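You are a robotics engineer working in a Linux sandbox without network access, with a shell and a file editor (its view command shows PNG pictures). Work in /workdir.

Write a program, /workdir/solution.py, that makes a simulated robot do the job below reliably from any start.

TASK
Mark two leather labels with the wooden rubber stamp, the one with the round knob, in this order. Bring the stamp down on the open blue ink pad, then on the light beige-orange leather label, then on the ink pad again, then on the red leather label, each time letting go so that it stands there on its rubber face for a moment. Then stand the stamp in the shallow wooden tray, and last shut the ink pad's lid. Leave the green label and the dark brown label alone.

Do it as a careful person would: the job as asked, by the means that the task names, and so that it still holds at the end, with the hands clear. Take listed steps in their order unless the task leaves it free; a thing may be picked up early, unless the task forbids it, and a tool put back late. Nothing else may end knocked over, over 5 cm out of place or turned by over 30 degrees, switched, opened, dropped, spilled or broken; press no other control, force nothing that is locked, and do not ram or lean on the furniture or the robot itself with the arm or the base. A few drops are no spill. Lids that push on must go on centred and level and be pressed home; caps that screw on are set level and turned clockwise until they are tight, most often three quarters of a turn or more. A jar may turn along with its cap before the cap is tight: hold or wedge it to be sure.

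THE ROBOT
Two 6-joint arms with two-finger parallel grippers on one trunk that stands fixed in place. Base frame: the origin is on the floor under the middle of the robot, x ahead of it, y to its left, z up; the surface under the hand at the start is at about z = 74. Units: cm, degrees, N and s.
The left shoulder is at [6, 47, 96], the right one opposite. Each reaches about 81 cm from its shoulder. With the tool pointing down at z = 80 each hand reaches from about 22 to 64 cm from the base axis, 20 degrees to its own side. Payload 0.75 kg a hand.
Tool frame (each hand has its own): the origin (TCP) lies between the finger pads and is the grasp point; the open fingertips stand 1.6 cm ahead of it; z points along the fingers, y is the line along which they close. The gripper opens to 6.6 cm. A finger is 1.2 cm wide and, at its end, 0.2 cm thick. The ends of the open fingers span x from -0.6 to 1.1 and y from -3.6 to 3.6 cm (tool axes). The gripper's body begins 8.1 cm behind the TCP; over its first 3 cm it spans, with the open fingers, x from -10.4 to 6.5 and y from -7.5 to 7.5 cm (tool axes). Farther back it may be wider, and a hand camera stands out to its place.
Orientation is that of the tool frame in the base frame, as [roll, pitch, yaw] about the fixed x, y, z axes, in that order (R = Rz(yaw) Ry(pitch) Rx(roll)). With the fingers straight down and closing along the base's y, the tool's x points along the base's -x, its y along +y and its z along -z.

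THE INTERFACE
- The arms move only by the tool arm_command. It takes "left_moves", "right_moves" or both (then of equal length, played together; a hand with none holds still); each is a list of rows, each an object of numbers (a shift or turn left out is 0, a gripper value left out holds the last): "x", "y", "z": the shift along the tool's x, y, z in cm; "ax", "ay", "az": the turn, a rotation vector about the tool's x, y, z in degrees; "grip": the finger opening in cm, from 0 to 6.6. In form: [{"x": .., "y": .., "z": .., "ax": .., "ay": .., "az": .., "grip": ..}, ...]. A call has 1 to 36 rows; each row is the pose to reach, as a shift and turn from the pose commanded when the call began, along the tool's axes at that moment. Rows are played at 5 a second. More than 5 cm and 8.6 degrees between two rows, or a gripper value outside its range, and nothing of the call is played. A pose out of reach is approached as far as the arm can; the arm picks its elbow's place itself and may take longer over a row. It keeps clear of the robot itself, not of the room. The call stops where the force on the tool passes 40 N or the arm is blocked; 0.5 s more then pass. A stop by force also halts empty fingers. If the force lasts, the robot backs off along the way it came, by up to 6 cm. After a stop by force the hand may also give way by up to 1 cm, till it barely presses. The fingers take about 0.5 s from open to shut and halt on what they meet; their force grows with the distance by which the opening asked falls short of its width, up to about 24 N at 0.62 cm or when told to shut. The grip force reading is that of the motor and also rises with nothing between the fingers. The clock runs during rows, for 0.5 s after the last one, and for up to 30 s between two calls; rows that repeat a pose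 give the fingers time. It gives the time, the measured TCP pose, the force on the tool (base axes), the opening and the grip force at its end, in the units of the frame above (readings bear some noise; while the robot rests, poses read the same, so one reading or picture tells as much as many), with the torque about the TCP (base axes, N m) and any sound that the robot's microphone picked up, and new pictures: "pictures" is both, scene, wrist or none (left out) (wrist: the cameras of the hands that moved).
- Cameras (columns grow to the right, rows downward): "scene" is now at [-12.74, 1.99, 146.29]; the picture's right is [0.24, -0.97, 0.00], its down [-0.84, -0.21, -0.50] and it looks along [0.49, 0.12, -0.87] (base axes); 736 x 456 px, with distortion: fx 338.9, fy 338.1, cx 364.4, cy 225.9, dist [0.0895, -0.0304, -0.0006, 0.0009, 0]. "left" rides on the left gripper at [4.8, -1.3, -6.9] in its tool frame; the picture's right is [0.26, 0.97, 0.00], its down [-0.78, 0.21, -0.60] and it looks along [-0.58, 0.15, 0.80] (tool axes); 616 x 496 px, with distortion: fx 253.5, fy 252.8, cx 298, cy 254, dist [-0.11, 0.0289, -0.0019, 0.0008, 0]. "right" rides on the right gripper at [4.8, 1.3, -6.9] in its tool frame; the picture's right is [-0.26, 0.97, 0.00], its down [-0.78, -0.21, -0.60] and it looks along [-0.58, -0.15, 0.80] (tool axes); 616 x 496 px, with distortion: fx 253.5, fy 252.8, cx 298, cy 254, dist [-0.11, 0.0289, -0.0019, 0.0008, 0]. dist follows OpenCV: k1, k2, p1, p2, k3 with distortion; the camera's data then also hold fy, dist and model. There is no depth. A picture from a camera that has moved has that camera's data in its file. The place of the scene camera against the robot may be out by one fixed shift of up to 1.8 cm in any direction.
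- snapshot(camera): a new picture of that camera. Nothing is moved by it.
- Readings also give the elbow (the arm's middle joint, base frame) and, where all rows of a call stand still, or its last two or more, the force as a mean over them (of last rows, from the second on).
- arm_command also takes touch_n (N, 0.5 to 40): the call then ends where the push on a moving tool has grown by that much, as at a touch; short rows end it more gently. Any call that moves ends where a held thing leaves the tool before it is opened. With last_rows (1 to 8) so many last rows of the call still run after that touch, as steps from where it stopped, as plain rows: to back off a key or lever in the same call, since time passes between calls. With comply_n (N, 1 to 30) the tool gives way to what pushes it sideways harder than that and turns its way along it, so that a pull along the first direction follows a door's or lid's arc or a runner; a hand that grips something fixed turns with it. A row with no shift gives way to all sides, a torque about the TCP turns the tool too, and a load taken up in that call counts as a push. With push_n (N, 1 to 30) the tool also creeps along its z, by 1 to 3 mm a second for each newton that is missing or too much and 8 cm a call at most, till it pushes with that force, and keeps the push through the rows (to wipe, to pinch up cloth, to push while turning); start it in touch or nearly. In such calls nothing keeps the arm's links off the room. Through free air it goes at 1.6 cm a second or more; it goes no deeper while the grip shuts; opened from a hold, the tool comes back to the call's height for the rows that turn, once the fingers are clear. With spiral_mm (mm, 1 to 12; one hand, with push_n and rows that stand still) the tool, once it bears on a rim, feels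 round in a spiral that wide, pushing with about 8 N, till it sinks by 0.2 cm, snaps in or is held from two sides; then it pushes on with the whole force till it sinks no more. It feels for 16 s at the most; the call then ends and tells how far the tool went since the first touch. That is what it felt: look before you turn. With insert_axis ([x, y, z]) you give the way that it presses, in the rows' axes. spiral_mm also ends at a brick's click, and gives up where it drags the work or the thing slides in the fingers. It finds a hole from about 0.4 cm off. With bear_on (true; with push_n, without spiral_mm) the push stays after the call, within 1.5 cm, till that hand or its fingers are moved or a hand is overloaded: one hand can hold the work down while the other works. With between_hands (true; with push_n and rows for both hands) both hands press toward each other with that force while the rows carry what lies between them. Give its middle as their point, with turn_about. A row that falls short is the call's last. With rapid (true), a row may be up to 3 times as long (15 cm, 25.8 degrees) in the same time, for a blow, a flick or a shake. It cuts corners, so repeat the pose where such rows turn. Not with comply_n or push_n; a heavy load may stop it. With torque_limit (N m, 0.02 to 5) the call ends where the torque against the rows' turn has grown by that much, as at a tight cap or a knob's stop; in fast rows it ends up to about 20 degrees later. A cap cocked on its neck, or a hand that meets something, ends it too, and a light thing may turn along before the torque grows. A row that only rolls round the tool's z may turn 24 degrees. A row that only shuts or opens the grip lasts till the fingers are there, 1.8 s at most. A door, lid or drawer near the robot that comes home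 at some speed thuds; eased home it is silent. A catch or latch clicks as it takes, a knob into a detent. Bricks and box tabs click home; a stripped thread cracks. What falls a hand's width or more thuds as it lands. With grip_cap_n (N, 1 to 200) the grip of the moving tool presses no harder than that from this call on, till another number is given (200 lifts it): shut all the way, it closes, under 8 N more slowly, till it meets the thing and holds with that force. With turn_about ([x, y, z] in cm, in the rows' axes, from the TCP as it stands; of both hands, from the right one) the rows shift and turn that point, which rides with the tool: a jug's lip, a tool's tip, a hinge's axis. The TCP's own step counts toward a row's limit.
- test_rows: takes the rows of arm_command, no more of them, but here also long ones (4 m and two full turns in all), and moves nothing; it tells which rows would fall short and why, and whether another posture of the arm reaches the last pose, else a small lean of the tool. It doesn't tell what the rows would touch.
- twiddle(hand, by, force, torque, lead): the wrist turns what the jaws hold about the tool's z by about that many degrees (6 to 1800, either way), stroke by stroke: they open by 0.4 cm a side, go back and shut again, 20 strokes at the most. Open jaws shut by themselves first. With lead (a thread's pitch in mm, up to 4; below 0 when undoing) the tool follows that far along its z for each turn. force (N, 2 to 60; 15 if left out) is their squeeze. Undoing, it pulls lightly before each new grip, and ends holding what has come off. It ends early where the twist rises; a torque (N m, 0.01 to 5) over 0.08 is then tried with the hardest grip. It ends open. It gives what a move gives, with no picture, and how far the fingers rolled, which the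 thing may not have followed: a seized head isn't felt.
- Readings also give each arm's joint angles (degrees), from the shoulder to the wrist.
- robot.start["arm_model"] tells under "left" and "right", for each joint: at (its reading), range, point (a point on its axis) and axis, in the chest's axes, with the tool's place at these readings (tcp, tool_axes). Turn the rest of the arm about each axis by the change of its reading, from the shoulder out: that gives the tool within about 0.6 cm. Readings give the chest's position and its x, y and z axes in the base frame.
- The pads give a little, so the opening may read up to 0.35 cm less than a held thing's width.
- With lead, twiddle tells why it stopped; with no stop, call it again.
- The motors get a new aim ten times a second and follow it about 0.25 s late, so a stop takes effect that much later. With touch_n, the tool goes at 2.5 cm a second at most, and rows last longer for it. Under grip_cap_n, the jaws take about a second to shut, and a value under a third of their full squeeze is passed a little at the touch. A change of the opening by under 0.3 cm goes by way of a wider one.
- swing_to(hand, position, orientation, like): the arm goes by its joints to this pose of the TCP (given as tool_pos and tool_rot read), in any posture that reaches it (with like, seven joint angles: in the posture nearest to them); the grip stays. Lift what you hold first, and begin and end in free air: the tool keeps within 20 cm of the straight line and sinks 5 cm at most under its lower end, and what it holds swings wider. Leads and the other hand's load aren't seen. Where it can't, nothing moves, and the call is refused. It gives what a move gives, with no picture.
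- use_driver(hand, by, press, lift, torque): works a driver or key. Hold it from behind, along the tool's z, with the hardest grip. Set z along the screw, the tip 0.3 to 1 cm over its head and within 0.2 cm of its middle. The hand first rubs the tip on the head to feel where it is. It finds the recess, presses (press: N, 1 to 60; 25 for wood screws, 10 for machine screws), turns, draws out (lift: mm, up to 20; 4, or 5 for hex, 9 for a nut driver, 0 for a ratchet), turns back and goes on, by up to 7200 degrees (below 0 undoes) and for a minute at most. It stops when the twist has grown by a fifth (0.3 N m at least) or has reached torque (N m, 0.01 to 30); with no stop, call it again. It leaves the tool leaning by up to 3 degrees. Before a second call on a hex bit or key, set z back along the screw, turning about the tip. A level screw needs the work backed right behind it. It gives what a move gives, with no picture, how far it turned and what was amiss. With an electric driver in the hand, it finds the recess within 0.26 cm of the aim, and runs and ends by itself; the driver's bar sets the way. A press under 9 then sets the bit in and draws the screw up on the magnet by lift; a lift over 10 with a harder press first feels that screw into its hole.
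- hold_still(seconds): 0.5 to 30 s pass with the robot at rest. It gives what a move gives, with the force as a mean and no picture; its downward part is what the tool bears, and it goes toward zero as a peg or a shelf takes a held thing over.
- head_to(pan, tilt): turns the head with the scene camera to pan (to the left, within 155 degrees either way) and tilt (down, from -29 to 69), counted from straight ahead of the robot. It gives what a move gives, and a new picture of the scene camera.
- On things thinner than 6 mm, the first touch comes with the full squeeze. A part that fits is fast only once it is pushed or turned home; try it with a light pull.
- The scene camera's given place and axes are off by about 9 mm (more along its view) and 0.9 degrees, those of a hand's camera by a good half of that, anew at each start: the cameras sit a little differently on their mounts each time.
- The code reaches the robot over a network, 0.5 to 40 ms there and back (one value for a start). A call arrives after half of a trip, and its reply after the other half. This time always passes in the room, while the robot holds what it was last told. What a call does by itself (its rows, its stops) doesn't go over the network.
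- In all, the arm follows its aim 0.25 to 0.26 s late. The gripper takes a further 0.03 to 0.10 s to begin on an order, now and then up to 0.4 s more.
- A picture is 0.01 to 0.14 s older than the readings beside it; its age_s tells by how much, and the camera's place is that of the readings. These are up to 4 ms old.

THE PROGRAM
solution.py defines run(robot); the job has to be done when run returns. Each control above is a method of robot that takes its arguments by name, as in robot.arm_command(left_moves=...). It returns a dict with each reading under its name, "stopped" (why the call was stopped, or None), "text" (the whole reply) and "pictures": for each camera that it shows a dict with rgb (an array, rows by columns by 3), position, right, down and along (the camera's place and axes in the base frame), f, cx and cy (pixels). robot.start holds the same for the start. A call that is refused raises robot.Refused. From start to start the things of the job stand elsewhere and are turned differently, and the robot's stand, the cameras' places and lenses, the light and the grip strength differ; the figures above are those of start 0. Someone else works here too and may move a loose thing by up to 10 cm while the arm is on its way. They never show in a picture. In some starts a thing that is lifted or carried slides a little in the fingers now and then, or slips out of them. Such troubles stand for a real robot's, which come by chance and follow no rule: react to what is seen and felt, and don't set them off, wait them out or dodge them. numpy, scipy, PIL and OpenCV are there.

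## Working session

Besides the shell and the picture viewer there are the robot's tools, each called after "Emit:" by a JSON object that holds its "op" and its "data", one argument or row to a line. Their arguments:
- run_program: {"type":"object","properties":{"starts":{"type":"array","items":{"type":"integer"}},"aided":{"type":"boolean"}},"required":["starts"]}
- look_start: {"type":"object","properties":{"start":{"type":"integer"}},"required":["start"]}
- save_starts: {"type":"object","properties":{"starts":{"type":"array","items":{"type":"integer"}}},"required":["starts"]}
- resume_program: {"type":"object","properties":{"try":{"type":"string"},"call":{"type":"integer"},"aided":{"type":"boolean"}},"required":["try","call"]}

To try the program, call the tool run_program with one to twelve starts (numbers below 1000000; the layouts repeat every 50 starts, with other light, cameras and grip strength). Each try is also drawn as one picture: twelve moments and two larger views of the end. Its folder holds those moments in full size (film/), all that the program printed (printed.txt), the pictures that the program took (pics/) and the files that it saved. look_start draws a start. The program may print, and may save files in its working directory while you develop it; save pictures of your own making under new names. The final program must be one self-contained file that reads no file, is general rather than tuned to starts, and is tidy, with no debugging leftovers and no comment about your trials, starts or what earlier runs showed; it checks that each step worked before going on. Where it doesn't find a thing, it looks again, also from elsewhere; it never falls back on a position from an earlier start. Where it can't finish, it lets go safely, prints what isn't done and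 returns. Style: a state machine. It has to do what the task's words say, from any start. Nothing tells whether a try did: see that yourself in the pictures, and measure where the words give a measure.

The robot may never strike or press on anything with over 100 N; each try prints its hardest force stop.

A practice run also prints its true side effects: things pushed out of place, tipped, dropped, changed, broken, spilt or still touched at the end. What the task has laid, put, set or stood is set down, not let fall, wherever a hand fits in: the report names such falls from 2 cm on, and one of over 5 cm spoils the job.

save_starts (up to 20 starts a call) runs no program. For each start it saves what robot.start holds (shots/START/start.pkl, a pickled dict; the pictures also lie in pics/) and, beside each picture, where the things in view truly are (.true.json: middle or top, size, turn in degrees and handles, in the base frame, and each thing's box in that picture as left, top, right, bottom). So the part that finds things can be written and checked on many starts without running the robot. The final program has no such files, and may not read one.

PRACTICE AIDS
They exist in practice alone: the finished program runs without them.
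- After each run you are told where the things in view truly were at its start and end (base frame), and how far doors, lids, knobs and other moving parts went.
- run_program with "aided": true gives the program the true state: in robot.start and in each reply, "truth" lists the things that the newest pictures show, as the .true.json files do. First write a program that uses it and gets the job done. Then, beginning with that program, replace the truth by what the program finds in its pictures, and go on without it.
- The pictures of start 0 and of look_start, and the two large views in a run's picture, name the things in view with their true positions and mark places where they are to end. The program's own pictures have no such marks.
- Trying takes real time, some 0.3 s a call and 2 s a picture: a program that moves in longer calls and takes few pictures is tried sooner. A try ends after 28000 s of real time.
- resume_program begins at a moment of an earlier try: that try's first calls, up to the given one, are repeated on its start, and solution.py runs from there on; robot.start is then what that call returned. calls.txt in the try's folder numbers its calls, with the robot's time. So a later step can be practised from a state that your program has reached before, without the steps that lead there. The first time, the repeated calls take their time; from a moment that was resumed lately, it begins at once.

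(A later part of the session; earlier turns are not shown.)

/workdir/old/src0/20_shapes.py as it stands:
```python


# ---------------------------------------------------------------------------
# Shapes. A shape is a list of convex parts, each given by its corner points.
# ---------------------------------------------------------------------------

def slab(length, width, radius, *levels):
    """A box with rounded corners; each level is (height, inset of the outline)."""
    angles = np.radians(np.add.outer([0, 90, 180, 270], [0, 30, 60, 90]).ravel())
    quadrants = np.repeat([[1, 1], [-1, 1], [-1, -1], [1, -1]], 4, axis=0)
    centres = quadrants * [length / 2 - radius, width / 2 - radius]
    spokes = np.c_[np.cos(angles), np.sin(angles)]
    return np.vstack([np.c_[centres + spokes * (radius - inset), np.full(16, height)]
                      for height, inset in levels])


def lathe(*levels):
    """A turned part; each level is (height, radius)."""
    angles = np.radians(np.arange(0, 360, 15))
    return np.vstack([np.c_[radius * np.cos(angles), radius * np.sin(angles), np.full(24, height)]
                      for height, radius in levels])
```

```bash
cd /workdir && wc -l src/*.py && cat src/00_head.py src/10_geometry.py src/20_shapes.py src/30_view.py
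```

```text
   32 src/00_head.py
   97 src/10_geometry.py
  113 src/20_shapes.py
  148 src/30_view.py
   81 src/40_match.py
  199 src/50_arm.py
  235 src/60_world.py
  249 src/70_plan.py
  341 src/80_job.py
 1495 total
"""Stamp two leather labels, stand the stamp in its tray and shut the ink pad.

The job is a state machine (class Job, at the end). It finds things by fitting
their outlines to the camera pictures, keeps their places in a filter that also
learns how far the cameras and hands lie from their readings, and looks again
before and after every step.

Lengths are in cm, angles in degrees, and poses are 4 x 4 matrices.
"""

import itertools
from collections import namedtuple
from contextlib import suppress
from copy import copy
from enum import Enum, auto
from functools import lru_cache

import cv2
import numpy as np
from numpy.linalg import inv, norm
from scipy.spatial import ConvexHull
from scipy.spatial.transform import Rotation

TABLE_Z = 74.0
OPEN = 6.6
SIDES = ("left", "right")


class Setback(Exception):
    """A step did not work out."""


# ---------------------------------------------------------------------------
# Geometry
# ---------------------------------------------------------------------------

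AHEAD, LEFTWARD, UP = np.eye(3)


def from_rotvec(vector):
    vector = np.array(vector, float)
    rotation = Rotation.from_rotvec(vector.reshape(-1, 3), degrees=True)
    return rotation.as_matrix().reshape(*vector.shape, 3)


def to_rotvec(matrix):
    return Rotation.from_matrix(matrix[..., :3, :3]).as_rotvec(degrees=True)


def rot_x(angle):
    return from_rotvec(np.multiply.outer(angle, AHEAD))


def rot_y(angle):
    return from_rotvec(np.multiply.outer(angle, LEFTWARD))


def rot_z(angle):
    return from_rotvec(np.multiply.outer(angle, UP))


def make_pose(position=(0, 0, 0), rotation=np.eye(3)):
    pose = np.zeros(np.broadcast_shapes(np.shape(position)[:-1], rotation.shape[:-2]) + (4, 4))
    pose[..., :3, :3], pose[..., :3, 3], pose[..., 3, 3] = rotation, position, 1
    return pose


def origin(pose):
    return pose[..., :3, 3]


def apply(pose, points):
    return np.asarray(points) @ pose[:3, :3].T + origin(pose)


def shifted(pose, shift):
    return make_pose(shift) @ pose


def nudged(pose, change):
    """The pose after a shift and a turn about its origin: six numbers, in base axes."""
    return make_pose(origin(pose) + change[..., :3], from_rotvec(change[..., 3:]) @ pose[..., :3, :3])


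def difference(pose, other):
    """The change that nudges the other pose into this one."""
    return np.concatenate([origin(pose) - origin(other), to_rotvec(pose @ inv(other))], axis=-1)


def distance(pose, other):
    return norm(origin(pose) - origin(other), axis=-1)


def angle_between(pose, other):
    return norm(difference(pose, other)[..., 3:], axis=-1)


def wrap(angle, period=360.0):
    return (angle + period / 2) % period - period / 2


def bearing(vector):
    return np.degrees(np.arctan2(vector[..., 1], vector[..., 0]))


def lean(vector):
    """The angle between a vector and the vertical."""
    return np.degrees(np.arctan2(np.hypot(vector[..., 0], vector[..., 1]), vector[..., 2]))


def ramp(value, low, high):
    return np.clip((value - low) / (high - low), 0, 1)


def grid(*axes):
    """Every combination of the values given for each axis, one to a row."""
    return np.stack(np.meshgrid(*axes, indexing="ij"), axis=-1).reshape(-1, len(axes)).astype(float)


def around(reach, step):
    """Evenly spaced values from -reach to reach, zero among them."""
    return np.linspace(-reach, reach, 2 * int(np.ceil(reach / step)) + 1)


def tool_rotation(heading, tilt):
    """Fingers down, tipped by tilt toward heading, with the camera behind them."""
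    return rot_z(heading) @ rot_y(180 - tilt)


# ---------------------------------------------------------------------------
# Shapes. A thing's origin is the middle of its foot, and its x is its long way.
# ---------------------------------------------------------------------------

class Shape:
    """A colour and a form made of convex parts, each given by its corner points.

    The function `telling` picks the points whose outline can be trusted to show that colour.
    The outline of a hollow thing is that of its `envelope`.
    """

    def __init__(self, colour, *parts, telling=lambda points: np.ones(len(points), bool), envelope=None):
        hulls = [ConvexHull(part) for part in parts]
        self.colour, self.telling = colour, telling
        self.parts = [hull.points[hull.vertices] for hull in hulls]
        self.planes = [np.unique(hull.equations.round(4), axis=0) for hull in hulls]
        self.outlined = self.parts if envelope is None else [envelope]
        corners = np.vstack(self.outlined)
        self.middle = (corners.min(axis=0) + corners.max(axis=0)) / 2
        self.grain = max(0.4, 0.11 * norm(corners - self.middle, axis=1).max())
        self.flat = self.middle[2] < 1.5

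    def hides(self, pose, eye, points, margin=0.1):
        """Which points the shape hides from an eye."""
        eye, points = apply(inv(pose), eye), apply(inv(pose), points)
        hidden = np.zeros(len(points), bool)
        for planes in self.planes:
            rate = (points - eye) @ planes[:, :3].T + 1e-9
            crossing = (margin - planes[:, :3] @ eye - planes[:, 3]) / rate
            enters = np.where(rate < 0, crossing, 0.0).max(axis=1)
            leaves = np.where(rate > 0, crossing, 0.995).min(axis=1)
            hidden |= (0 < enters) & (enters < leaves)
        return hidden


def slab(length, width, radius, *levels):
    """A box with rounded corners; each level is (height, inset of the outline)."""
    angles = np.radians(np.add.outer([0, 90, 180, 270], [0, 30, 60, 90]).ravel())
    quadrants = np.repeat([[1, 1], [-1, 1], [-1, -1], [1, -1]], 4, axis=0)
    centres = quadrants * [length / 2 - radius, width / 2 - radius]
    spokes = np.c_[np.cos(angles), np.sin(angles)]
    return np.vstack([np.c_[centres + spokes * (radius - inset), np.full(16, height)]
                      for height, inset in levels])


def lathe(*levels):
    """A turned part; each level is (height, radius)."""
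    angles = np.radians(np.arange(0, 360, 15))
    return np.vstack([np.c_[radius * np.cos(angles), radius * np.sin(angles), np.full(24, height)]
                      for height, radius in levels])


def stamp_shape():
    """Block, neck and knob. One long side of the block wears a white sticker."""
    return Shape("wood", slab(6.2, 3.1, 0.36, (0.4, 0.15), (0.65, 0), (1.44, 0), (1.89, 0.33)),
                 lathe((1.89, 0.85), (3.5, 0.68)),
                 lathe((3.5, 0.68), (4.8, 1.18), (5.7, 1.54), (6.3, 1.57), (6.9, 1.44), (7.4, 0.94), (7.82, 0.05)),
                 telling=lambda points: (np.abs(points[:, 0]) > 2.5) | (points[:, 2] > 1.2))


def tray_shape():
    """A floor and four rims."""
    side, end = grid([-7.4, 7.4], [4.25, 5.0], [0, 1.4]), grid([6.75, 7.5], [-4.9, 4.9], [0, 1.4])
    return Shape("wood", grid([-7, 7], [-4.5, 4.5], [-0.1, 0]), side, end, side * [1, -1, 1], end * [-1, 1, 1],
                 envelope=slab(15.05, 10.05, 0.85, (0, 0.2), (1.25, 0), (1.4, 0.16)))


@lru_cache
def pad_shape(lid_angle):
    """The ink pad's case, its lid and the lid's tab."""
    hinge = make_pose(HINGE, rot_x(-lid_angle))
    return Shape("blue", slab(11.0, 7.2, 0.6, (0, 0), (0.95, 0)),
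                 apply(hinge, slab(10.92, 7.0, 0.47, (0, 0), (0.49, 0)) - [0, 3.85, 0]),
                 apply(hinge, grid([-1.37, 1.37], [-7.0, -LID_LENGTH], [0.32, 0.5])))


def finger_pair(opening, *sections):
    """Two fingers; each section is (z, span in x, span in y from the gripping face)."""
    finger = np.vstack([grid(x, y, [z]) for z, x, y in sections]) + [0, opening / 2, 0]
    return finger, finger * [1, -1, 1]


@lru_cache
def hand_shape(opening):
    """Fingers, their rail, the camera, its bracket and the wrist, in tool axes."""
    fingers = finger_pair(opening, (1.5, [-0.2, 0.9], [-0.1, 0.2]), (-4.0, [-2.2, 2.0], [0, 2.4]),
                          (-8.0, [-2.8, 2.8], [0, 2.9]))
    return Shape("black", *fingers, grid([-2.8, 2.8], [-7.6, 7.6], [-8.1, -14.0]),
                 np.vstack([grid([2.8, 4.5], [-3.5, 3.5], [-6.0]), grid([2.8, 6.6], [-3.5, 3.5], [-8.5, -12])]),
                 grid([-11.5, 0], [-3.0, 3.0], [-10.0, -18.5]), grid([-3.2, 3.2], [-3.2, 3.2], [-14.0, -24.0]))


HINGE = np.array([0.0, 3.7, 1.2])
LID_LENGTH = 8.34
LID_OPEN = 115
KNOB = np.array([0.0, 0.0, 6.1])
LABEL = slab(4.8, 2.6, 0.5, (0, 0), (0.27, 0))
SHAPES = {
    "pad": pad_shape(LID_OPEN),
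    "tray": tray_shape(),
    "stamp": stamp_shape(),
    "red label": Shape("red", LABEL),
    "green label": Shape("green", LABEL),
    "brown label": Shape("brown", LABEL),
    "beige label": Shape("wood", LABEL),
}
FINGERTIPS = Shape("black", *finger_pair(OPEN, (1.47, [-0.12, 0.84], [-0.1, 0.06]),
                                         (-1.6, [-1.18, 1.47], [0.18, 1.33])),
                   telling=lambda points: points[:, 2] > -1.5)
ROBOT_BASE = Shape("black", grid([-20, 17.5], [-70, 70], [TABLE_Z, 83.6]))
CLUTTER = Shape("white", grid([0, 100], [-100, 100], [0, TABLE_Z + 1.0]))


# ---------------------------------------------------------------------------
# Pictures
# ---------------------------------------------------------------------------

HUES = {  # middle hue, spread of the hue, least saturation
    "wood": (31.0, 7.5, 0.28), "brown": (18.0, 5.0, 0.28), "red": (3.0, 8.0, 0.38), "green": (110.0, 40.0, 0.13),
}


def sample(image, pixels, outside=0.0):
    """The image's values at pixels (rows x columns x 2), interpolated."""
    return cv2.remap(image, pixels.astype(np.float32), None, cv2.INTER_LINEAR,
                     borderMode=cv2.BORDER_CONSTANT, borderValue=outside)


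def camera_pose(picture):
    axes = np.array([picture["right"], picture["down"], picture["along"]]).T
    return make_pose(picture["position"], Rotation.from_matrix(axes).as_matrix())


class View:
    """One picture: its lens, its pose, and where it shows which colour."""

    def __init__(self, picture):
        self.pose = camera_pose(picture)
        self.focal = np.array([picture["f"], picture.get("fy", picture["f"])])
        self.centre = np.array([picture["cx"], picture["cy"]])
        self.distortion = picture.get("dist", np.zeros(5))
        rgb = np.asarray(picture["rgb"], np.float32)
        self.size = np.array(rgb.shape[1::-1])
        self.image = rgb / self._table_white(rgb)
        self.shading = np.log(cv2.GaussianBlur(self.image.mean(axis=2), (0, 0), 0.7) + 0.05)
        self.colours = self._colour_maps()

    def _table_white(self, rgb):
        pixels = self.project(grid(range(22, 64), range(-40, 50), [TABLE_Z]))
        pixels = pixels[self.shows(pixels)]
        values = sample(rgb, pixels[None])[0] if len(pixels) > 200 else rgb[::4, ::4].reshape(-1, 3)
        level = values.min(axis=1)
        bright = values[level >= 0.75 * np.percentile(level, 95)]
        unclipped = bright[bright.max(axis=1) < 252]
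        cast = np.median(unclipped if len(unclipped) > 20 else bright, axis=0) + 1
        return (cast / cast.mean() * (np.median(bright) + 1)).astype(np.float32)

    def _colour_maps(self):
        smooth = cv2.GaussianBlur(self.image, (0, 0), 0.7)
        hue, saturation, value = cv2.split(cv2.cvtColor(smooth, cv2.COLOR_RGB2HSV))
        chroma = saturation * value
        maps = {name: (ramp(np.abs(wrap(hue - middle)), 1.2 * spread, 0.8 * spread)
                       * ramp(saturation, least - 0.04, least + 0.04) * ramp(chroma, 0.035, 0.065))
                for name, (middle, spread, least) in HUES.items()}
        maps["blue"] = ramp((smooth[..., 2] - smooth[..., 0]) / (value + 0.05), 0.09, 0.15)
        maps["black"] = ramp(value, 0.44, 0.36) * ramp(chroma, 0.065, 0.035) * (1 - maps["blue"])
        maps["white"] = ramp(value, 0.5, 0.6) * ramp(saturation, 0.12, 0.08)
        maps["dark"] = np.maximum(maps["black"], ramp(value, 0.3, 0.24))
        return maps

    def rays(self, points):
        """Where points lie in the picture of an ideal lens of unit focal length."""
        local = (points - origin(self.pose)) @ self.pose[:3, :3]
        return local[..., :2] / np.maximum(local[..., 2:], 0.05)

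    def project(self, points):
        k1, k2, p1, p2 = self.distortion[:4]
        rays = self.rays(points)
        x, y = rays[..., 0], rays[..., 1]
        r2 = np.minimum(x * x + y * y, 3.5)
        gain = 1 + k1 * r2 + k2 * r2 * r2 + np.clip(2 * (p1 * y + p2 * x), -0.1, 0.1)
        return np.stack([x * gain + p2 * r2, y * gain + p1 * r2], -1) * self.focal + self.centre

    def shows(self, pixels, margin=4):
        return np.all((pixels >= margin) & (pixels < self.size - margin), axis=-1)

    def colour_at(self, colour, points):
        return sample(self.colours[colour], self.project(points)[None])[0]

    def scale(self, point):
        """Pixels per cm at a point."""
        return self.focal[0] / max((point - origin(self.pose)) @ self.pose[:3, 2], 3.0)

    def outline(self, shape, pose, count):
        """About count points along a shape's silhouette, their pixels and their outward normals."""
        hulls = []
        for part in shape.outlined:
            rays = self.rays(apply(pose, part))
            order = cv2.convexHull(rays.astype(np.float32), returnPoints=False)[:, 0]
            sides = np.roll(rays[order], -1, axis=0) - rays[order]
            lengths = norm(sides, axis=1) + 1e-9
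            hulls.append((part[order], rays[order], sides[:, ::-1] * [1, -1] / lengths[:, None], lengths))
        spacing = sum(hull[3].sum() for hull in hulls) / count
        points, tangents = [], []
        for hull in hulls:
            corners, _, outward, lengths = hull
            marks = np.interp(np.arange(spacing / 2, lengths.sum() - 1e-9, spacing),
                              np.r_[0, np.cumsum(lengths)], np.arange(len(lengths) + 1))
            side = marks.astype(int)
            along = corners[(side + 1) % len(corners)] - corners[side]
            spots = corners[side] + along * (marks - side)[:, None]
            rays = self.rays(apply(pose, spots)) + np.multiply.outer([0, 4 / self.focal[0]], outward[side])
            free = shape.telling(spots)
            for other in hulls:
                if other is not hull:
                    beyond = rays @ other[2].T - np.sum(other[1] * other[2], axis=1)
                    free &= np.all(beyond.max(axis=2) > 0.25 * spacing, axis=0)
            points.append(spots[free])
            tangents.append(along[free])
        points, tangents = np.vstack(points), np.vstack(tangents)
        pixels = self.project(apply(pose, points))
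        step = self.project(apply(pose, points + 0.01 * tangents)) - pixels
        return points, pixels, step[:, ::-1] * [1, -1] / (norm(step, axis=1, keepdims=True) + 1e-12)

    def in_sight(self, points, others):
        """Which points lie in the picture and behind none of the other (shape, pose) pairs."""
        clear = self.shows(self.project(points))
        for shape, pose in others:
            clear &= ~shape.hides(pose, origin(self.pose), points)
        return clear

    def camouflaged(self, shape, points, others):
        """Which of a shape's points are seen against another thing of the same colour."""
        eye, alike = origin(self.pose), np.zeros(len(points), bool)
        for other, pose in others:
            if other.colour == shape.colour:
                alike |= other.hides(pose, eye, eye + 10 * (points - eye), margin=0.7)
        return alike

    def edges(self, colour, pixels, normals, reach, camouflaged):
        """For each outline point, how far out the colour's edge lies, and whether there is one."""
        steps = np.arange(-reach - 5, reach + 3.1, 0.5)
        lines = pixels[:, None] + normals[:, None] * steps[:, None]
        shade = sample(self.image, lines)
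        own = sample(self.colours[colour], lines)
        blocked = np.maximum(own * ~camouflaged[:, None], sample(self.colours["black"], lines, outside=1.0))
        middle = np.arange(10, len(steps) - 6)
        slope = np.zeros(own.shape)
        slope[:, 1:-1] = norm(shade[:, 2:] - shade[:, :-2], axis=2)
        slope = cv2.GaussianBlur(slope, (5, 1), 1.0)
        inner = np.max([own[:, middle - k] for k in (3, 6, 10)], axis=0)
        outer = 1 - np.mean([blocked[:, middle + k] for k in (4, 6)], axis=0)
        peak = (slope[:, middle] >= slope[:, middle - 1]) & (slope[:, middle] > slope[:, middle + 1])
        quality = slope[:, middle] * peak * (inner > 0.5) * (outer > 0.5)
        best = np.argmax(quality * (1 - 0.5 * (steps[middle] / reach) ** 2), axis=1)
        rows = np.arange(len(pixels))
        before, top, after = (slope[rows, middle[best] + k] for k in (-1, 0, 1))
        fine = np.clip(0.25 * (after - before) / (2 * top - before - after + 1e-9), -0.5, 0.5)
        return steps[middle[best]] + fine, quality[rows, best] > 0.005 + 0.03 * norm(shade[rows, middle[best]], axis=1)
```

```bash
cd /workdir && cat src/40_match.py src/50_arm.py
```

```text
# ---------------------------------------------------------------------------
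# Fitting shapes to a picture
# ---------------------------------------------------------------------------

# Of the outline, the share `visible` is in sight, and of that the share `support` lies on an edge.
Match = namedtuple("Match", "pose covariance visible support")

SHAPE_NOISE = np.diag(np.repeat([0.06, 0.6], 3) ** 2)
TILE = 6.0
TILES = grid(np.arange(19, 68, TILE), np.arange(-45, 46, TILE), [TABLE_Z])


def sweep(view, shape, pose, shifts):
    """Of a pose's shifted copies, the one whose outline best encloses the colour, and its score."""
    points, _, normals = view.outline(shape, pose, 40 + 10 * len(shape.outlined))
    pixels = view.project(apply(pose, points) + shifts[:, None])
    step = normals * max(1.5, 0.8 * shape.grain * view.scale(origin(pose)))
    colour = view.colours[shape.colour]
    sameness = sample(colour, pixels + step, 1.0)
    if not shape.flat:
        contrast = np.ptp([sample(view.shading, pixels + k * step) for k in (-0.7, 0, 0.7)], axis=0)
        sameness *= 1 - 0.8 * ramp(contrast, 0.08, 0.25) * view.shows(pixels)
    scores = np.mean(sample(colour, pixels - step) * (1 - sameness), axis=1)
    return scores.max(), shifted(pose, shifts[scores.argmax()])


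def fit(view, shape, start, freedom, others=(), slack=2.0):
    """Pull a shape's outline onto the picture's edges; freedom is how far its pose may give."""
    pose, change, stiffness = start, np.zeros(6), np.diag(np.power(freedom, -2.0))
    scale = view.scale(apply(start, shape.middle))
    stages = np.array([2.0, 1.4, 1.0, 0.6, 0.3, 0.2, 0.15])
    for reach in np.maximum(stages[stages <= slack] * shape.grain * scale, 2.5):
        points, pixels, normals = view.outline(shape, pose, 100 + 30 * len(shape.outlined))
        spots = apply(pose, points)
        camouflaged = view.camouflaged(shape, spots, others)
        offsets, found = view.edges(shape.colour, pixels, normals, reach, camouflaged & ~shape.flat)
        visible = view.in_sight(spots, others) & (found | ~(camouflaged & shape.flat))
        visible &= found | (sample(view.colours["dark"], (pixels + 3 * normals)[None])[0] < 0.5)
        found &= visible
        if found.sum() < 15:
            return Match(start, None, visible.mean(), 0.0)
        points, normals, edge = points[found], normals[found], (pixels + normals * offsets[:, None])[found]
        noise = reach / 3
        for _ in range(3):
            spots = apply(pose, points)
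            pixels = view.project(spots)
            misses = np.sum((edge - pixels) * normals, axis=1)
            gains = np.sum((view.project(spots + 1e-3 * np.eye(3)[:, None]) - pixels) * normals, axis=2).T / 1e-3
            jacobian = np.c_[gains, np.radians(np.cross(spots - origin(pose), gains))]
            weighted = jacobian.T / (noise ** 2 + misses ** 2) / 9  # neighbouring points err alike
            information = weighted @ jacobian + stiffness
            change = change + np.linalg.solve(information, weighted @ misses - stiffness @ change)
            pose = nudged(start, change)
    support = np.sum(np.abs(misses) < 0.6 + 0.06 * scale) / visible.sum()
    depth = 0.012 * (origin(pose) - origin(view.pose))
    return Match(pose, inv(information) + np.outer(depth, depth) + SHAPE_NOISE, visible.mean(), support)


def merit(match):
    return match.support * match.visible ** 0.3


def turned(stance, period):
    """A way of resting on the table, turned to every side."""
    return make_pose(rotation=rot_z(np.arange(0, period, 15))) @ stance


def seek(view, shape, tiles, stances, freedom, others):
    """The best match on some tiles of the table, for a thing that rests in one of the stances."""
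    shifts = grid(around(TILE / 2, shape.grain), around(TILE / 2, shape.grain), [0])
    height = apply(stances[0], shape.middle)[2]
    candidates = []
    for tile in tiles:
        if view.colour_at(shape.colour, tile + 1.5 * shifts + height * UP).mean() > 0.03:
            swept = [sweep(view, shape, shifted(stance, tile), shifts) for stance in stances]
            candidates += sorted(swept, key=lambda pair: -pair[0])[:2]
    candidates.sort(key=lambda pair: -pair[0])
    matches = [fit(view, shape, pose, freedom, others) for score, pose in candidates[:10] if score > 0.25]
    return max(matches, key=merit, default=Match(None, None, 0.0, 0.0))


# ---------------------------------------------------------------------------
# The arms
# ---------------------------------------------------------------------------

class Link:
    """The robot's controls and its newest readings."""

    def __init__(self, robot):
        self.robot, self.readings = robot, robot.start

    def call(self, control, **arguments):
        try:
            reply = getattr(self.robot, control)(**arguments)
        except self.robot.Refused as refusal:
            raise Setback(f"{control} was refused: {refusal}") from refusal
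        self.readings = {**self.readings, **reply}
        return reply


def overreach(joints):
    """By how much postures lie beyond the range in which the arm works well."""
    _, rise, bend, roll, pitch, spin = np.moveaxis(joints, -1, 0)
    return np.max([rise - 72, 22 - bend, bend - 155, np.abs(roll) - 78, np.abs(roll) - 2.5 * np.abs(pitch),
                   12 - np.abs(pitch), np.abs(pitch - 10) - 105, np.abs(spin) - 160], axis=0)


def strain(joints, slack=0.0):
    """A cost that grows as postures get awkward, and is infinite for those out of range."""
    _, _, bend, roll, pitch, spin = np.moveaxis(joints, -1, 0)
    cost = (2 * ramp(bend, 55, 15) ** 2 + 1.5 * ramp(np.abs(pitch), 35, 5) ** 2
            + (roll / 60) ** 2 + (spin / 110) ** 2)
    excess = overreach(joints)
    return np.where(excess > slack, np.inf, cost + np.maximum(excess, 0))


class Arm:
    """One arm. Its joint angles are the true ones, as far as the cameras have shown their offsets."""

    FRICTION = np.array([0.18, 1.05, 0.48, 0.08, 0.3, 0.15])
    SAG = np.array([0.0, 0.4, 0.0, 0.0, 0.2, 0.0])
    ROWS_A_CALL = 22

    def __init__(self, link, side):
        self.link, self.side = link, side
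        self.outward = 1 if side == "left" else -1
        model = link.readings["arm_model"][side]
        points = np.add(model["point"], link.readings["chest position"])
        self.shoulder = points[1]
        self.lengths = [norm(points[3] - points[1]), norm(points[5] - points[3]),
                        norm(np.subtract(model["tcp"], model["point"][5]))]
        sense = np.sign(model["axis"][0][2])
        self.senses = np.array([sense, 1, 1, sense, 1, sense])
        self.zeros = (lean(points[3] - points[1]) - model["at"][1]) * np.array([0, 1, -1, 0, 0, 0])
        self.lag_rising, self.lag_falling = self.SAG - self.FRICTION, self.SAG + self.FRICTION
        self.offsets = np.zeros(6)
        self.commanded = self.reading

    @property
    def reading(self):
        rotation = Rotation.from_euler("xyz", self.link.readings[self.side + "_tool_rot"], degrees=True)
        return make_pose(self.link.readings[self.side + "_tool_pos"], rotation.as_matrix())

    @property
    def joints(self):
        """The joint angles, made finer by the reading of the tool's position."""
        joints = np.delete(self.link.readings[self.side + "_joint angles"], 2) * self.senses + self.zeros
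        gains = self._jacobian(joints)[:3]
        miss = origin(self.reading) - origin(self.forward(joints))
        return joints + gains.T @ np.linalg.solve(gains @ gains.T + 0.01 * np.eye(3), miss) + self.offsets

    @property
    def pose(self):
        return self.forward(self.joints)

    @property
    def opening(self):
        return self.link.readings[self.side + "_gripper_width"]

    @property
    def shape(self):
        return hand_shape(round(self.opening, 1))

    def forward(self, joints):
        swivel, rise, bend, roll, pitch, spin = np.moveaxis(joints, -1, 0)
        upper = rot_z(swivel) @ rot_y(rise)
        fore = upper @ rot_y(bend)
        tool = fore @ rot_z(roll) @ rot_y(pitch) @ rot_z(spin)
        reach = sum(link[..., 2] * length for link, length in zip((upper, fore, tool), self.lengths))
        return make_pose(self.shoulder + reach, tool)

    def _jacobian(self, joints):
        return difference(self.forward(joints + 0.01 * np.eye(6)), self.forward(joints)).T / 0.01

    def solve(self, poses):
        """Joint angles for tool poses; where one is too far, those of the stretched arm."""
        upper, fore, hand = self.lengths
        wrist = origin(poses) - hand * poses[..., :3, 2] - self.shoulder
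        span = np.clip(norm(wrist, axis=-1), 5, upper + fore - 0.01)
        bend = np.degrees(np.arccos((span ** 2 - upper ** 2 - fore ** 2) / (2 * upper * fore)))
        rise = lean(wrist) - np.degrees(np.arccos((span ** 2 + upper ** 2 - fore ** 2) / (2 * upper * span)))
        rest = rot_y(-rise - bend) @ rot_z(-bearing(wrist)) @ poses[..., :3, :3]
        roll = wrap(bearing(rest[..., 2]), 180)
        rest = rot_z(-roll) @ rest
        pitch = bearing(rest[..., [2, 0], 2])
        spin = bearing((rot_y(-pitch) @ rest)[..., 0])
        return np.stack([bearing(wrist), rise, bend, roll, pitch, spin], axis=-1)

    def solve_near(self, pose, joints):
        """Joint angles for a pose, found from nearby ones without rolling the forearm far."""
        weights = np.repeat([0.05, 1.0], 3) ** -2.0
        damping = np.array([100, 100, 100, 12, 100, 100]) ** -2.0
        first = joints
        for _ in range(12):
            excess = (np.arange(6) == 3) * (joints - np.clip(joints, -80, 80))
            jacobian = self._jacobian(joints)
            pull = jacobian.T @ (weights * difference(pose, self.forward(joints))) - damping * (joints - first)
            step = np.linalg.solve(jacobian.T * weights @ jacobian + np.diag(damping + 3 * (excess != 0)),
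                                   pull - 3 * excess)
            joints = joints + step / max(1, np.abs(step).max() / 15)
            joints[2] = max(joints[2], 8)
        return joints

    def between(self, first, last, stride):
        """Postures on the straight way between two, for rows of at most stride."""
        travel = distance(self.forward(first), self.forward(last)) / stride
        rows = int(np.ceil(max(1, travel, np.abs(last - first).max() / (2 + 2 * stride))))
        return list(np.linspace(first, last, rows + 1)[1:])

    def _play(self, poses, **grip):
        steps = []
        for before, pose in zip([self.commanded, *poses], poses):
            change = difference(pose, before)
            count = int(max(norm(change[:3]) / 4.6, norm(change[3:]) / 7.5)) + 1
            steps += [nudged(before, change * (k + 1) / count) for k in range(count)]
        for first in range(0, len(steps), self.ROWS_A_CALL):
            batch = np.array(steps[first:first + self.ROWS_A_CALL])
            rows = [dict(zip(("x", "y", "z", "ax", "ay", "az"), row), **grip)
                    for row in difference(inv(self.commanded) @ batch, np.eye(4)).tolist()]
            reply = self.link.call("arm_command", **{self.side + "_moves": rows})
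            if reply["stopped"] or "out of reach" in reply["text"]:
                self.commanded = self.reading
                raise Setback(f"the {self.side} arm stopped: {reply['stopped'] or 'out of reach'}")
            self.commanded = batch[-1]

    def _aim(self, joints, ways):
        """The pose to command so that joints which move these ways come to rest at the angles."""
        lag = (self.lag_rising * (1 + ways) + self.lag_falling * (1 - ways)) / 2
        return self.forward(joints - self.offsets - lag)

    def follow(self, path, in_touch=False):
        """Go through postures, leading the joints by their lag, which is learnt in free air."""
        ways = np.clip(np.diff([self.joints, *path], axis=0) / 0.05, -1, 1)
        self._play(self._aim(np.array(path), ways))
        if not in_touch:
            miss = np.clip(self.joints - path[-1], -0.6, 0.6) * (np.abs(ways[-1]) == 1)
            self.lag_rising = self.lag_rising + miss * (0.5 + 0.25 * ways[-1])
            self.lag_falling = self.lag_falling + miss * (0.5 - 0.25 * ways[-1])

    def glide(self, pose, stride=1.0, in_touch=False):
        """Go a short way."""
        joints = self.joints
        self.follow(self.between(joints, self.solve_near(pose, joints), stride), in_touch)

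    def trace(self, poses):
        """Go through poses that lie close together, pushing something along."""
        path = [self.joints]
        for pose in poses:
            path.append(self.solve_near(pose, path[-1]))
        self.follow(path[1:], in_touch=True)

    def settle(self, pose):
        """Go a short way, and make up for what is missing."""
        for _ in range(3):
            self.glide(pose)
            if distance(self.pose, pose) < 0.2:
                break

    def relax(self):
        """Stop pushing, and stay put."""
        self._play([self._aim(self.joints, 0)])

    def grip(self, opening):
        self.relax()
        self._play([self.commanded] * 3, grip=opening)

    def lower(self, pose, most=1.6):
        """Go down to a pose and on, till something bears the hand."""
        self.glide(shifted(pose, 0.25 * UP), stride=0.4, in_touch=True)
        for depth in np.arange(0.1, most, 0.3):
            before = origin(self.pose)[2]
            aim = shifted(pose, -depth * UP)
            self.glide(aim, in_touch=True)
            height = origin(self.pose)[2]
            if before - height < 0.12 and height - origin(aim)[2] > 0.25:
                self.relax()
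                return
        raise Setback("nothing bore the stamp where it should have")
```

```bash
cd /workdir && cat src/60_world.py
```

```text
# ---------------------------------------------------------------------------
# Where things are
# ---------------------------------------------------------------------------

CAMERAS = ("scene", *SIDES)
LANDMARKS = tuple(name for name in SHAPES if name != "stamp")
BYSTANDERS = ("green label", "brown label")


def slopes(function, values):
    return (np.array([function(values + step) for step in 1e-3 * np.eye(len(values))]) - function(values)).T / 1e-3


class Filter:
    """A Kalman filter over named blocks of numbers."""

    GATE = 30.0

    def __init__(self, sizes):
        ends = np.cumsum(list(sizes.values()))
        self.index = {name: np.arange(end - size, end) for (name, size), end in zip(sizes.items(), ends)}
        self.state, self.covariance = np.zeros(ends[-1]), np.eye(ends[-1])

    def value(self, name):
        return self.state[self.index[name]]

    def spread(self, name, function):
        """How uncertain a function of the named values is."""
        index = self.index[name]
        gains = slopes(function, self.state[index])
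        return np.sqrt(np.diag(gains @ self.covariance[np.ix_(index, index)] @ gains.T))

    def reset(self, name, value, spread):
        index = self.index[name]
        self.state[index] = value
        self.covariance[index] = self.covariance[:, index] = 0
        self.loosen(name, spread)

    def loosen(self, name, spread):
        self.covariance[self.index[name], self.index[name]] += np.square(spread)

    def update(self, names, miss, noise):
        """Take in a measurement, given as its miss for the named values, unless it is too surprising."""
        index = np.concatenate([self.index[name] for name in names])
        state = self.state
        for _ in range(3):
            slope = -slopes(miss, state[index])
            surprise = miss(state[index]) + slope @ (state - self.state)[index]
            expected = slope @ self.covariance[np.ix_(index, index)] @ slope.T + noise
            gain = self.covariance[:, index] @ slope.T @ inv(expected)
            state = self.state + gain @ surprise
        if surprise @ inv(expected) @ surprise > self.GATE:
            return False
        self.state, self.covariance = state, self.covariance - gain @ expected @ gain.T
        return True


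class World:
    """The things' poses and the cameras' errors, kept up to date from pictures.

    A camera's errors are the shift and turn of its mount and, on a hand, the offsets of the arm's joints.
    """

    SCENE_ERRORS = np.array([1.3, 1.3, 1.3, 1.0, 1.0, 1.0])
    HAND_ERRORS = np.array([0.45, 0.45, 0.45, 0.5, 0.5, 0.5, 0.9, 0.7, 0.9, 2.8, 2.0, 2.2])
    STAMP_LYING = make_pose([0, 3.9, 1.57], rot_x(90)), make_pose([-3.8, 0, 3.4], rot_y(107))

    def __init__(self, link, arms):
        self.link, self.arms = link, arms
        self.filter = Filter({"scene": 6, **dict.fromkeys(SIDES, 12), **dict.fromkeys(LANDMARKS, 3)})
        for camera in CAMERAS:
            self.filter.reset(camera, 0, self.HAND_ERRORS if camera in SIDES else self.SCENE_ERRORS)
        self.known = set()
        self.lid_angle = LID_OPEN
        self.holder = None
        self.stamp = None  # its pose: in the holder's tool axes if there is a holder, else in base axes
        self.views, self.placings = {}, {}

    def shape(self, name):
        return pad_shape(self.lid_angle) if name == "pad" else SHAPES[name]

    def pose(self, name):
        if name == "stamp":
            return self.holder.pose @ self.stamp if self.holder else self.stamp
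        return self._on_table(self.filter.value(name))

    def things(self, *but):
        return [(self.shape(name), self.pose(name)) for name in SHAPES if name in self.known and name not in but]

    def hand_stamp_to(self, holder):
        pose = self.pose("stamp")
        self.holder, self.stamp = holder, inv(holder.pose) @ pose if holder else pose

    def look(self, camera, wanted=()):
        """Take a picture, follow the known things in it, seek lost and wanted ones, and name those seen."""
        self._take_picture(camera)
        seen, lost = set(), set(wanted)
        for name in (*LANDMARKS, *LANDMARKS, *lost & {"stamp"}):  # twice, as each sighting steadies the camera
            if name in self.known - seen:
                match = self._track(camera, name, self.shape(name))
                if match.visible > 0.3 and match.support > 0.65:
                    self._accept(camera, name, match)
                    seen.add(name)
                elif match.visible > 0.7 and name not in BYSTANDERS:
                    lost.add(name)
        for name in SHAPES:
            if name in lost - seen:
                match = self._seek(camera, name)
                if match.visible > 0.6 and merit(match) > 0.78:
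                    self.known.discard(name)
                    self._accept(camera, name, match)
                    seen.add(name)
        return seen

    def measure_lid(self, camera):
        """Find the lid's angle in a new picture, and tell whether that worked."""
        self.look(camera)
        merits = {angle: merit(self._track(camera, "pad", pad_shape(angle)))
                  for angle in (0, 7, 15, *range(25, LID_OPEN + 1, 10))}
        best = max(merits, key=lambda angle: merits[angle] + 0.04 * (angle == self.lid_angle))
        if merits[best] > 0.75:
            self.lid_angle = best
        return merits[best] > 0.75

    @staticmethod
    def _on_table(place):
        return make_pose([place[0], place[1], TABLE_Z], rot_z(place[2]))

    def _ground(self, point):
        """The place under a point on which the stamp would rest."""
        for name, half_size in (("pad", [5.5, 3.6]), ("tray", [7.0, 4.5])):
            if name in self.known and np.all(np.abs(apply(inv(self.pose(name)), point)[:2]) < half_size):
                return np.r_[point[:2], TABLE_Z + STATIONS[name].seat[2]]
        return np.r_[point[:2], TABLE_Z + 0.15]

    def _take_picture(self, camera):
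        """Keep a new view, and how its true pose depends on the camera's errors."""
        view = View(self.link.call("snapshot", camera=camera)["pictures"][camera])
        arm, given = self.arms.get(camera), view.pose
        if arm:
            joints = arm.joints - arm.offsets
            view.mount = inv(arm.forward(joints)) @ given
            self.placings[camera] = lambda errors: arm.forward(joints + errors[6:]) @ nudged(view.mount, errors[:6])
        else:
            self.placings[camera] = lambda errors: nudged(given, errors)
        view.pose = self.placings[camera](self.filter.value(camera))
        before, self.views[camera] = self.views.get(camera), view
        if arm and before:
            travel = min(3 + distance(view.pose, before.pose) + 0.3 * angle_between(view.pose, before.pose), 40)
            self.filter.loosen(camera, travel * np.repeat([0, 0, 0.003, 0.008], 3))
        elif arm:
            self._sight_fingertips(camera)

    def _sight_fingertips(self, camera):
        """The open fingers show how far a hand's camera sits from its given place."""
        view = self.views[camera]
        shifts = grid(around(1.0, 0.1), around(1.0, 0.1), [0]) @ view.pose[:3, :3].T
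        _, start = sweep(view, FINGERTIPS, view.pose @ inv(view.mount), shifts)
        match = fit(view, FINGERTIPS, start, np.repeat([0.8, 0.2], 3))
        if match.visible > 0.6 and match.support > 0.7:
            def miss(errors):
                return origin(match.pose - view.pose @ inv(nudged(view.mount, errors[:6])))

            self.filter.update([camera], miss, match.covariance[:3, :3])

    def _freedom(self, camera, height, tilt, turn):
        """How far a fit may give, where the thing itself is that unsure."""
        placing, pose = self.placings[camera], self.views[camera].pose
        spread = self.filter.spread(camera, lambda errors: difference(placing(errors), pose))
        return np.hypot(1.5 * spread, [2.0, 2.0, height, tilt, tilt, turn])

    def _track(self, camera, name, shape):
        """Match a thing close to where it is believed to be."""
        view, pose, others = self.views[camera], self.pose(name), self.things(name)
        points = view.outline(shape, pose, 60)[0]
        if not len(points) or view.in_sight(apply(pose, points), others).mean() < 0.3:
            return Match(pose, None, 0.0, 0.0)
        firm, loose = self._freedom(camera, 0.3, 0.7, 8.0), self._freedom(camera, 1.0, 6.0, 8.0)
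        across = around(min(1.5 + np.radians(norm(firm[3:5])) * distance(pose, view.pose), 7.0), 0.7 * shape.grain)
        shifts = grid(across, across, [0]) @ view.pose[:3, :3].T

        def attempts(start, freedom):
            swept = sweep(view, shape, start, shifts)[1]
            return [fit(view, shape, first, freedom, others, slack)
                    for first, slack in ((start, 0.6), (start, 2.0), (swept, 1.4))]

        if name != "stamp":
            return max(attempts(pose, firm), key=merit)
        if self.holder or lean(pose[:3, 2]) > 30:
            return max(attempts(pose, loose), key=merit)
        upright = max(attempts(make_pose(self._ground(origin(pose)), rot_z(bearing(pose[:, 0]))), firm), key=merit)
        if upright.support > 0.8 or camera == "scene":
            return upright
        return max(upright, *attempts(pose, loose), key=merit)

    def _seek(self, camera, name):
        """Match a thing anywhere it may have got to."""
        view, shape, others = self.views[camera], self.shape(name), self.things(name)
        firm, loose = self._freedom(camera, 0.3, 0.7, 15), self._freedom(camera, 1.0, 8.0, 15)
        tiles = TILES
        if name in self.known:
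            tiles = TILES[norm((TILES - origin(self.pose(name)))[:, :2], axis=1) < 16]
        if name != "stamp":
            return seek(view, shape, tiles, turned(np.eye(4), 360 if name == "pad" else 180), firm, others)
        if self.holder:
            tool = self.holder.pose
            shifts = grid(around(2.0, 0.3), [0], around(2.0, 0.3)) @ tool[:3, :3].T
            swings = tool @ make_pose(rotation=rot_y(around(60, 10))) @ self.stamp
            swept = sorted((sweep(view, shape, pose, shifts) for pose in swings), key=lambda pair: -pair[0])
            return max((fit(view, shape, pose, loose, others) for _, pose in swept[:4]), key=merit)
        tiles = [self._ground(tile) for tile in tiles]
        upright = seek(view, shape, tiles, turned(np.eye(4), 180), firm, others)
        if merit(upright) > 0.9:
            return upright
        return max(upright, *(seek(view, shape, tiles, turned(lying, 360), firm if camera == "scene" else loose, others)
                              for lying in self.STAMP_LYING), key=merit)

    def _accept(self, camera, name, match):
        view, placing = self.views[camera], self.placings[camera]
        if name == "stamp":
            self.stamp = inv(self.holder.pose) @ match.pose if self.holder else match.pose
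        else:
            def miss(values):
                return difference(match.pose, view.pose @ inv(placing(values[3:])) @ self._on_table(values[:3]))

            sighting = (name, camera), miss, match.covariance
            if name not in self.known or not self.filter.update(*sighting):
                self.filter.reset(name, [*origin(match.pose)[:2], bearing(match.pose[:, 0])], [5, 5, 20])
                self.filter.update(*sighting)
            view.pose = placing(self.filter.value(camera))
            for arm in self.arms.values():
                arm.offsets = self.filter.value(arm.side)[6:]
        self.known.add(name)
```

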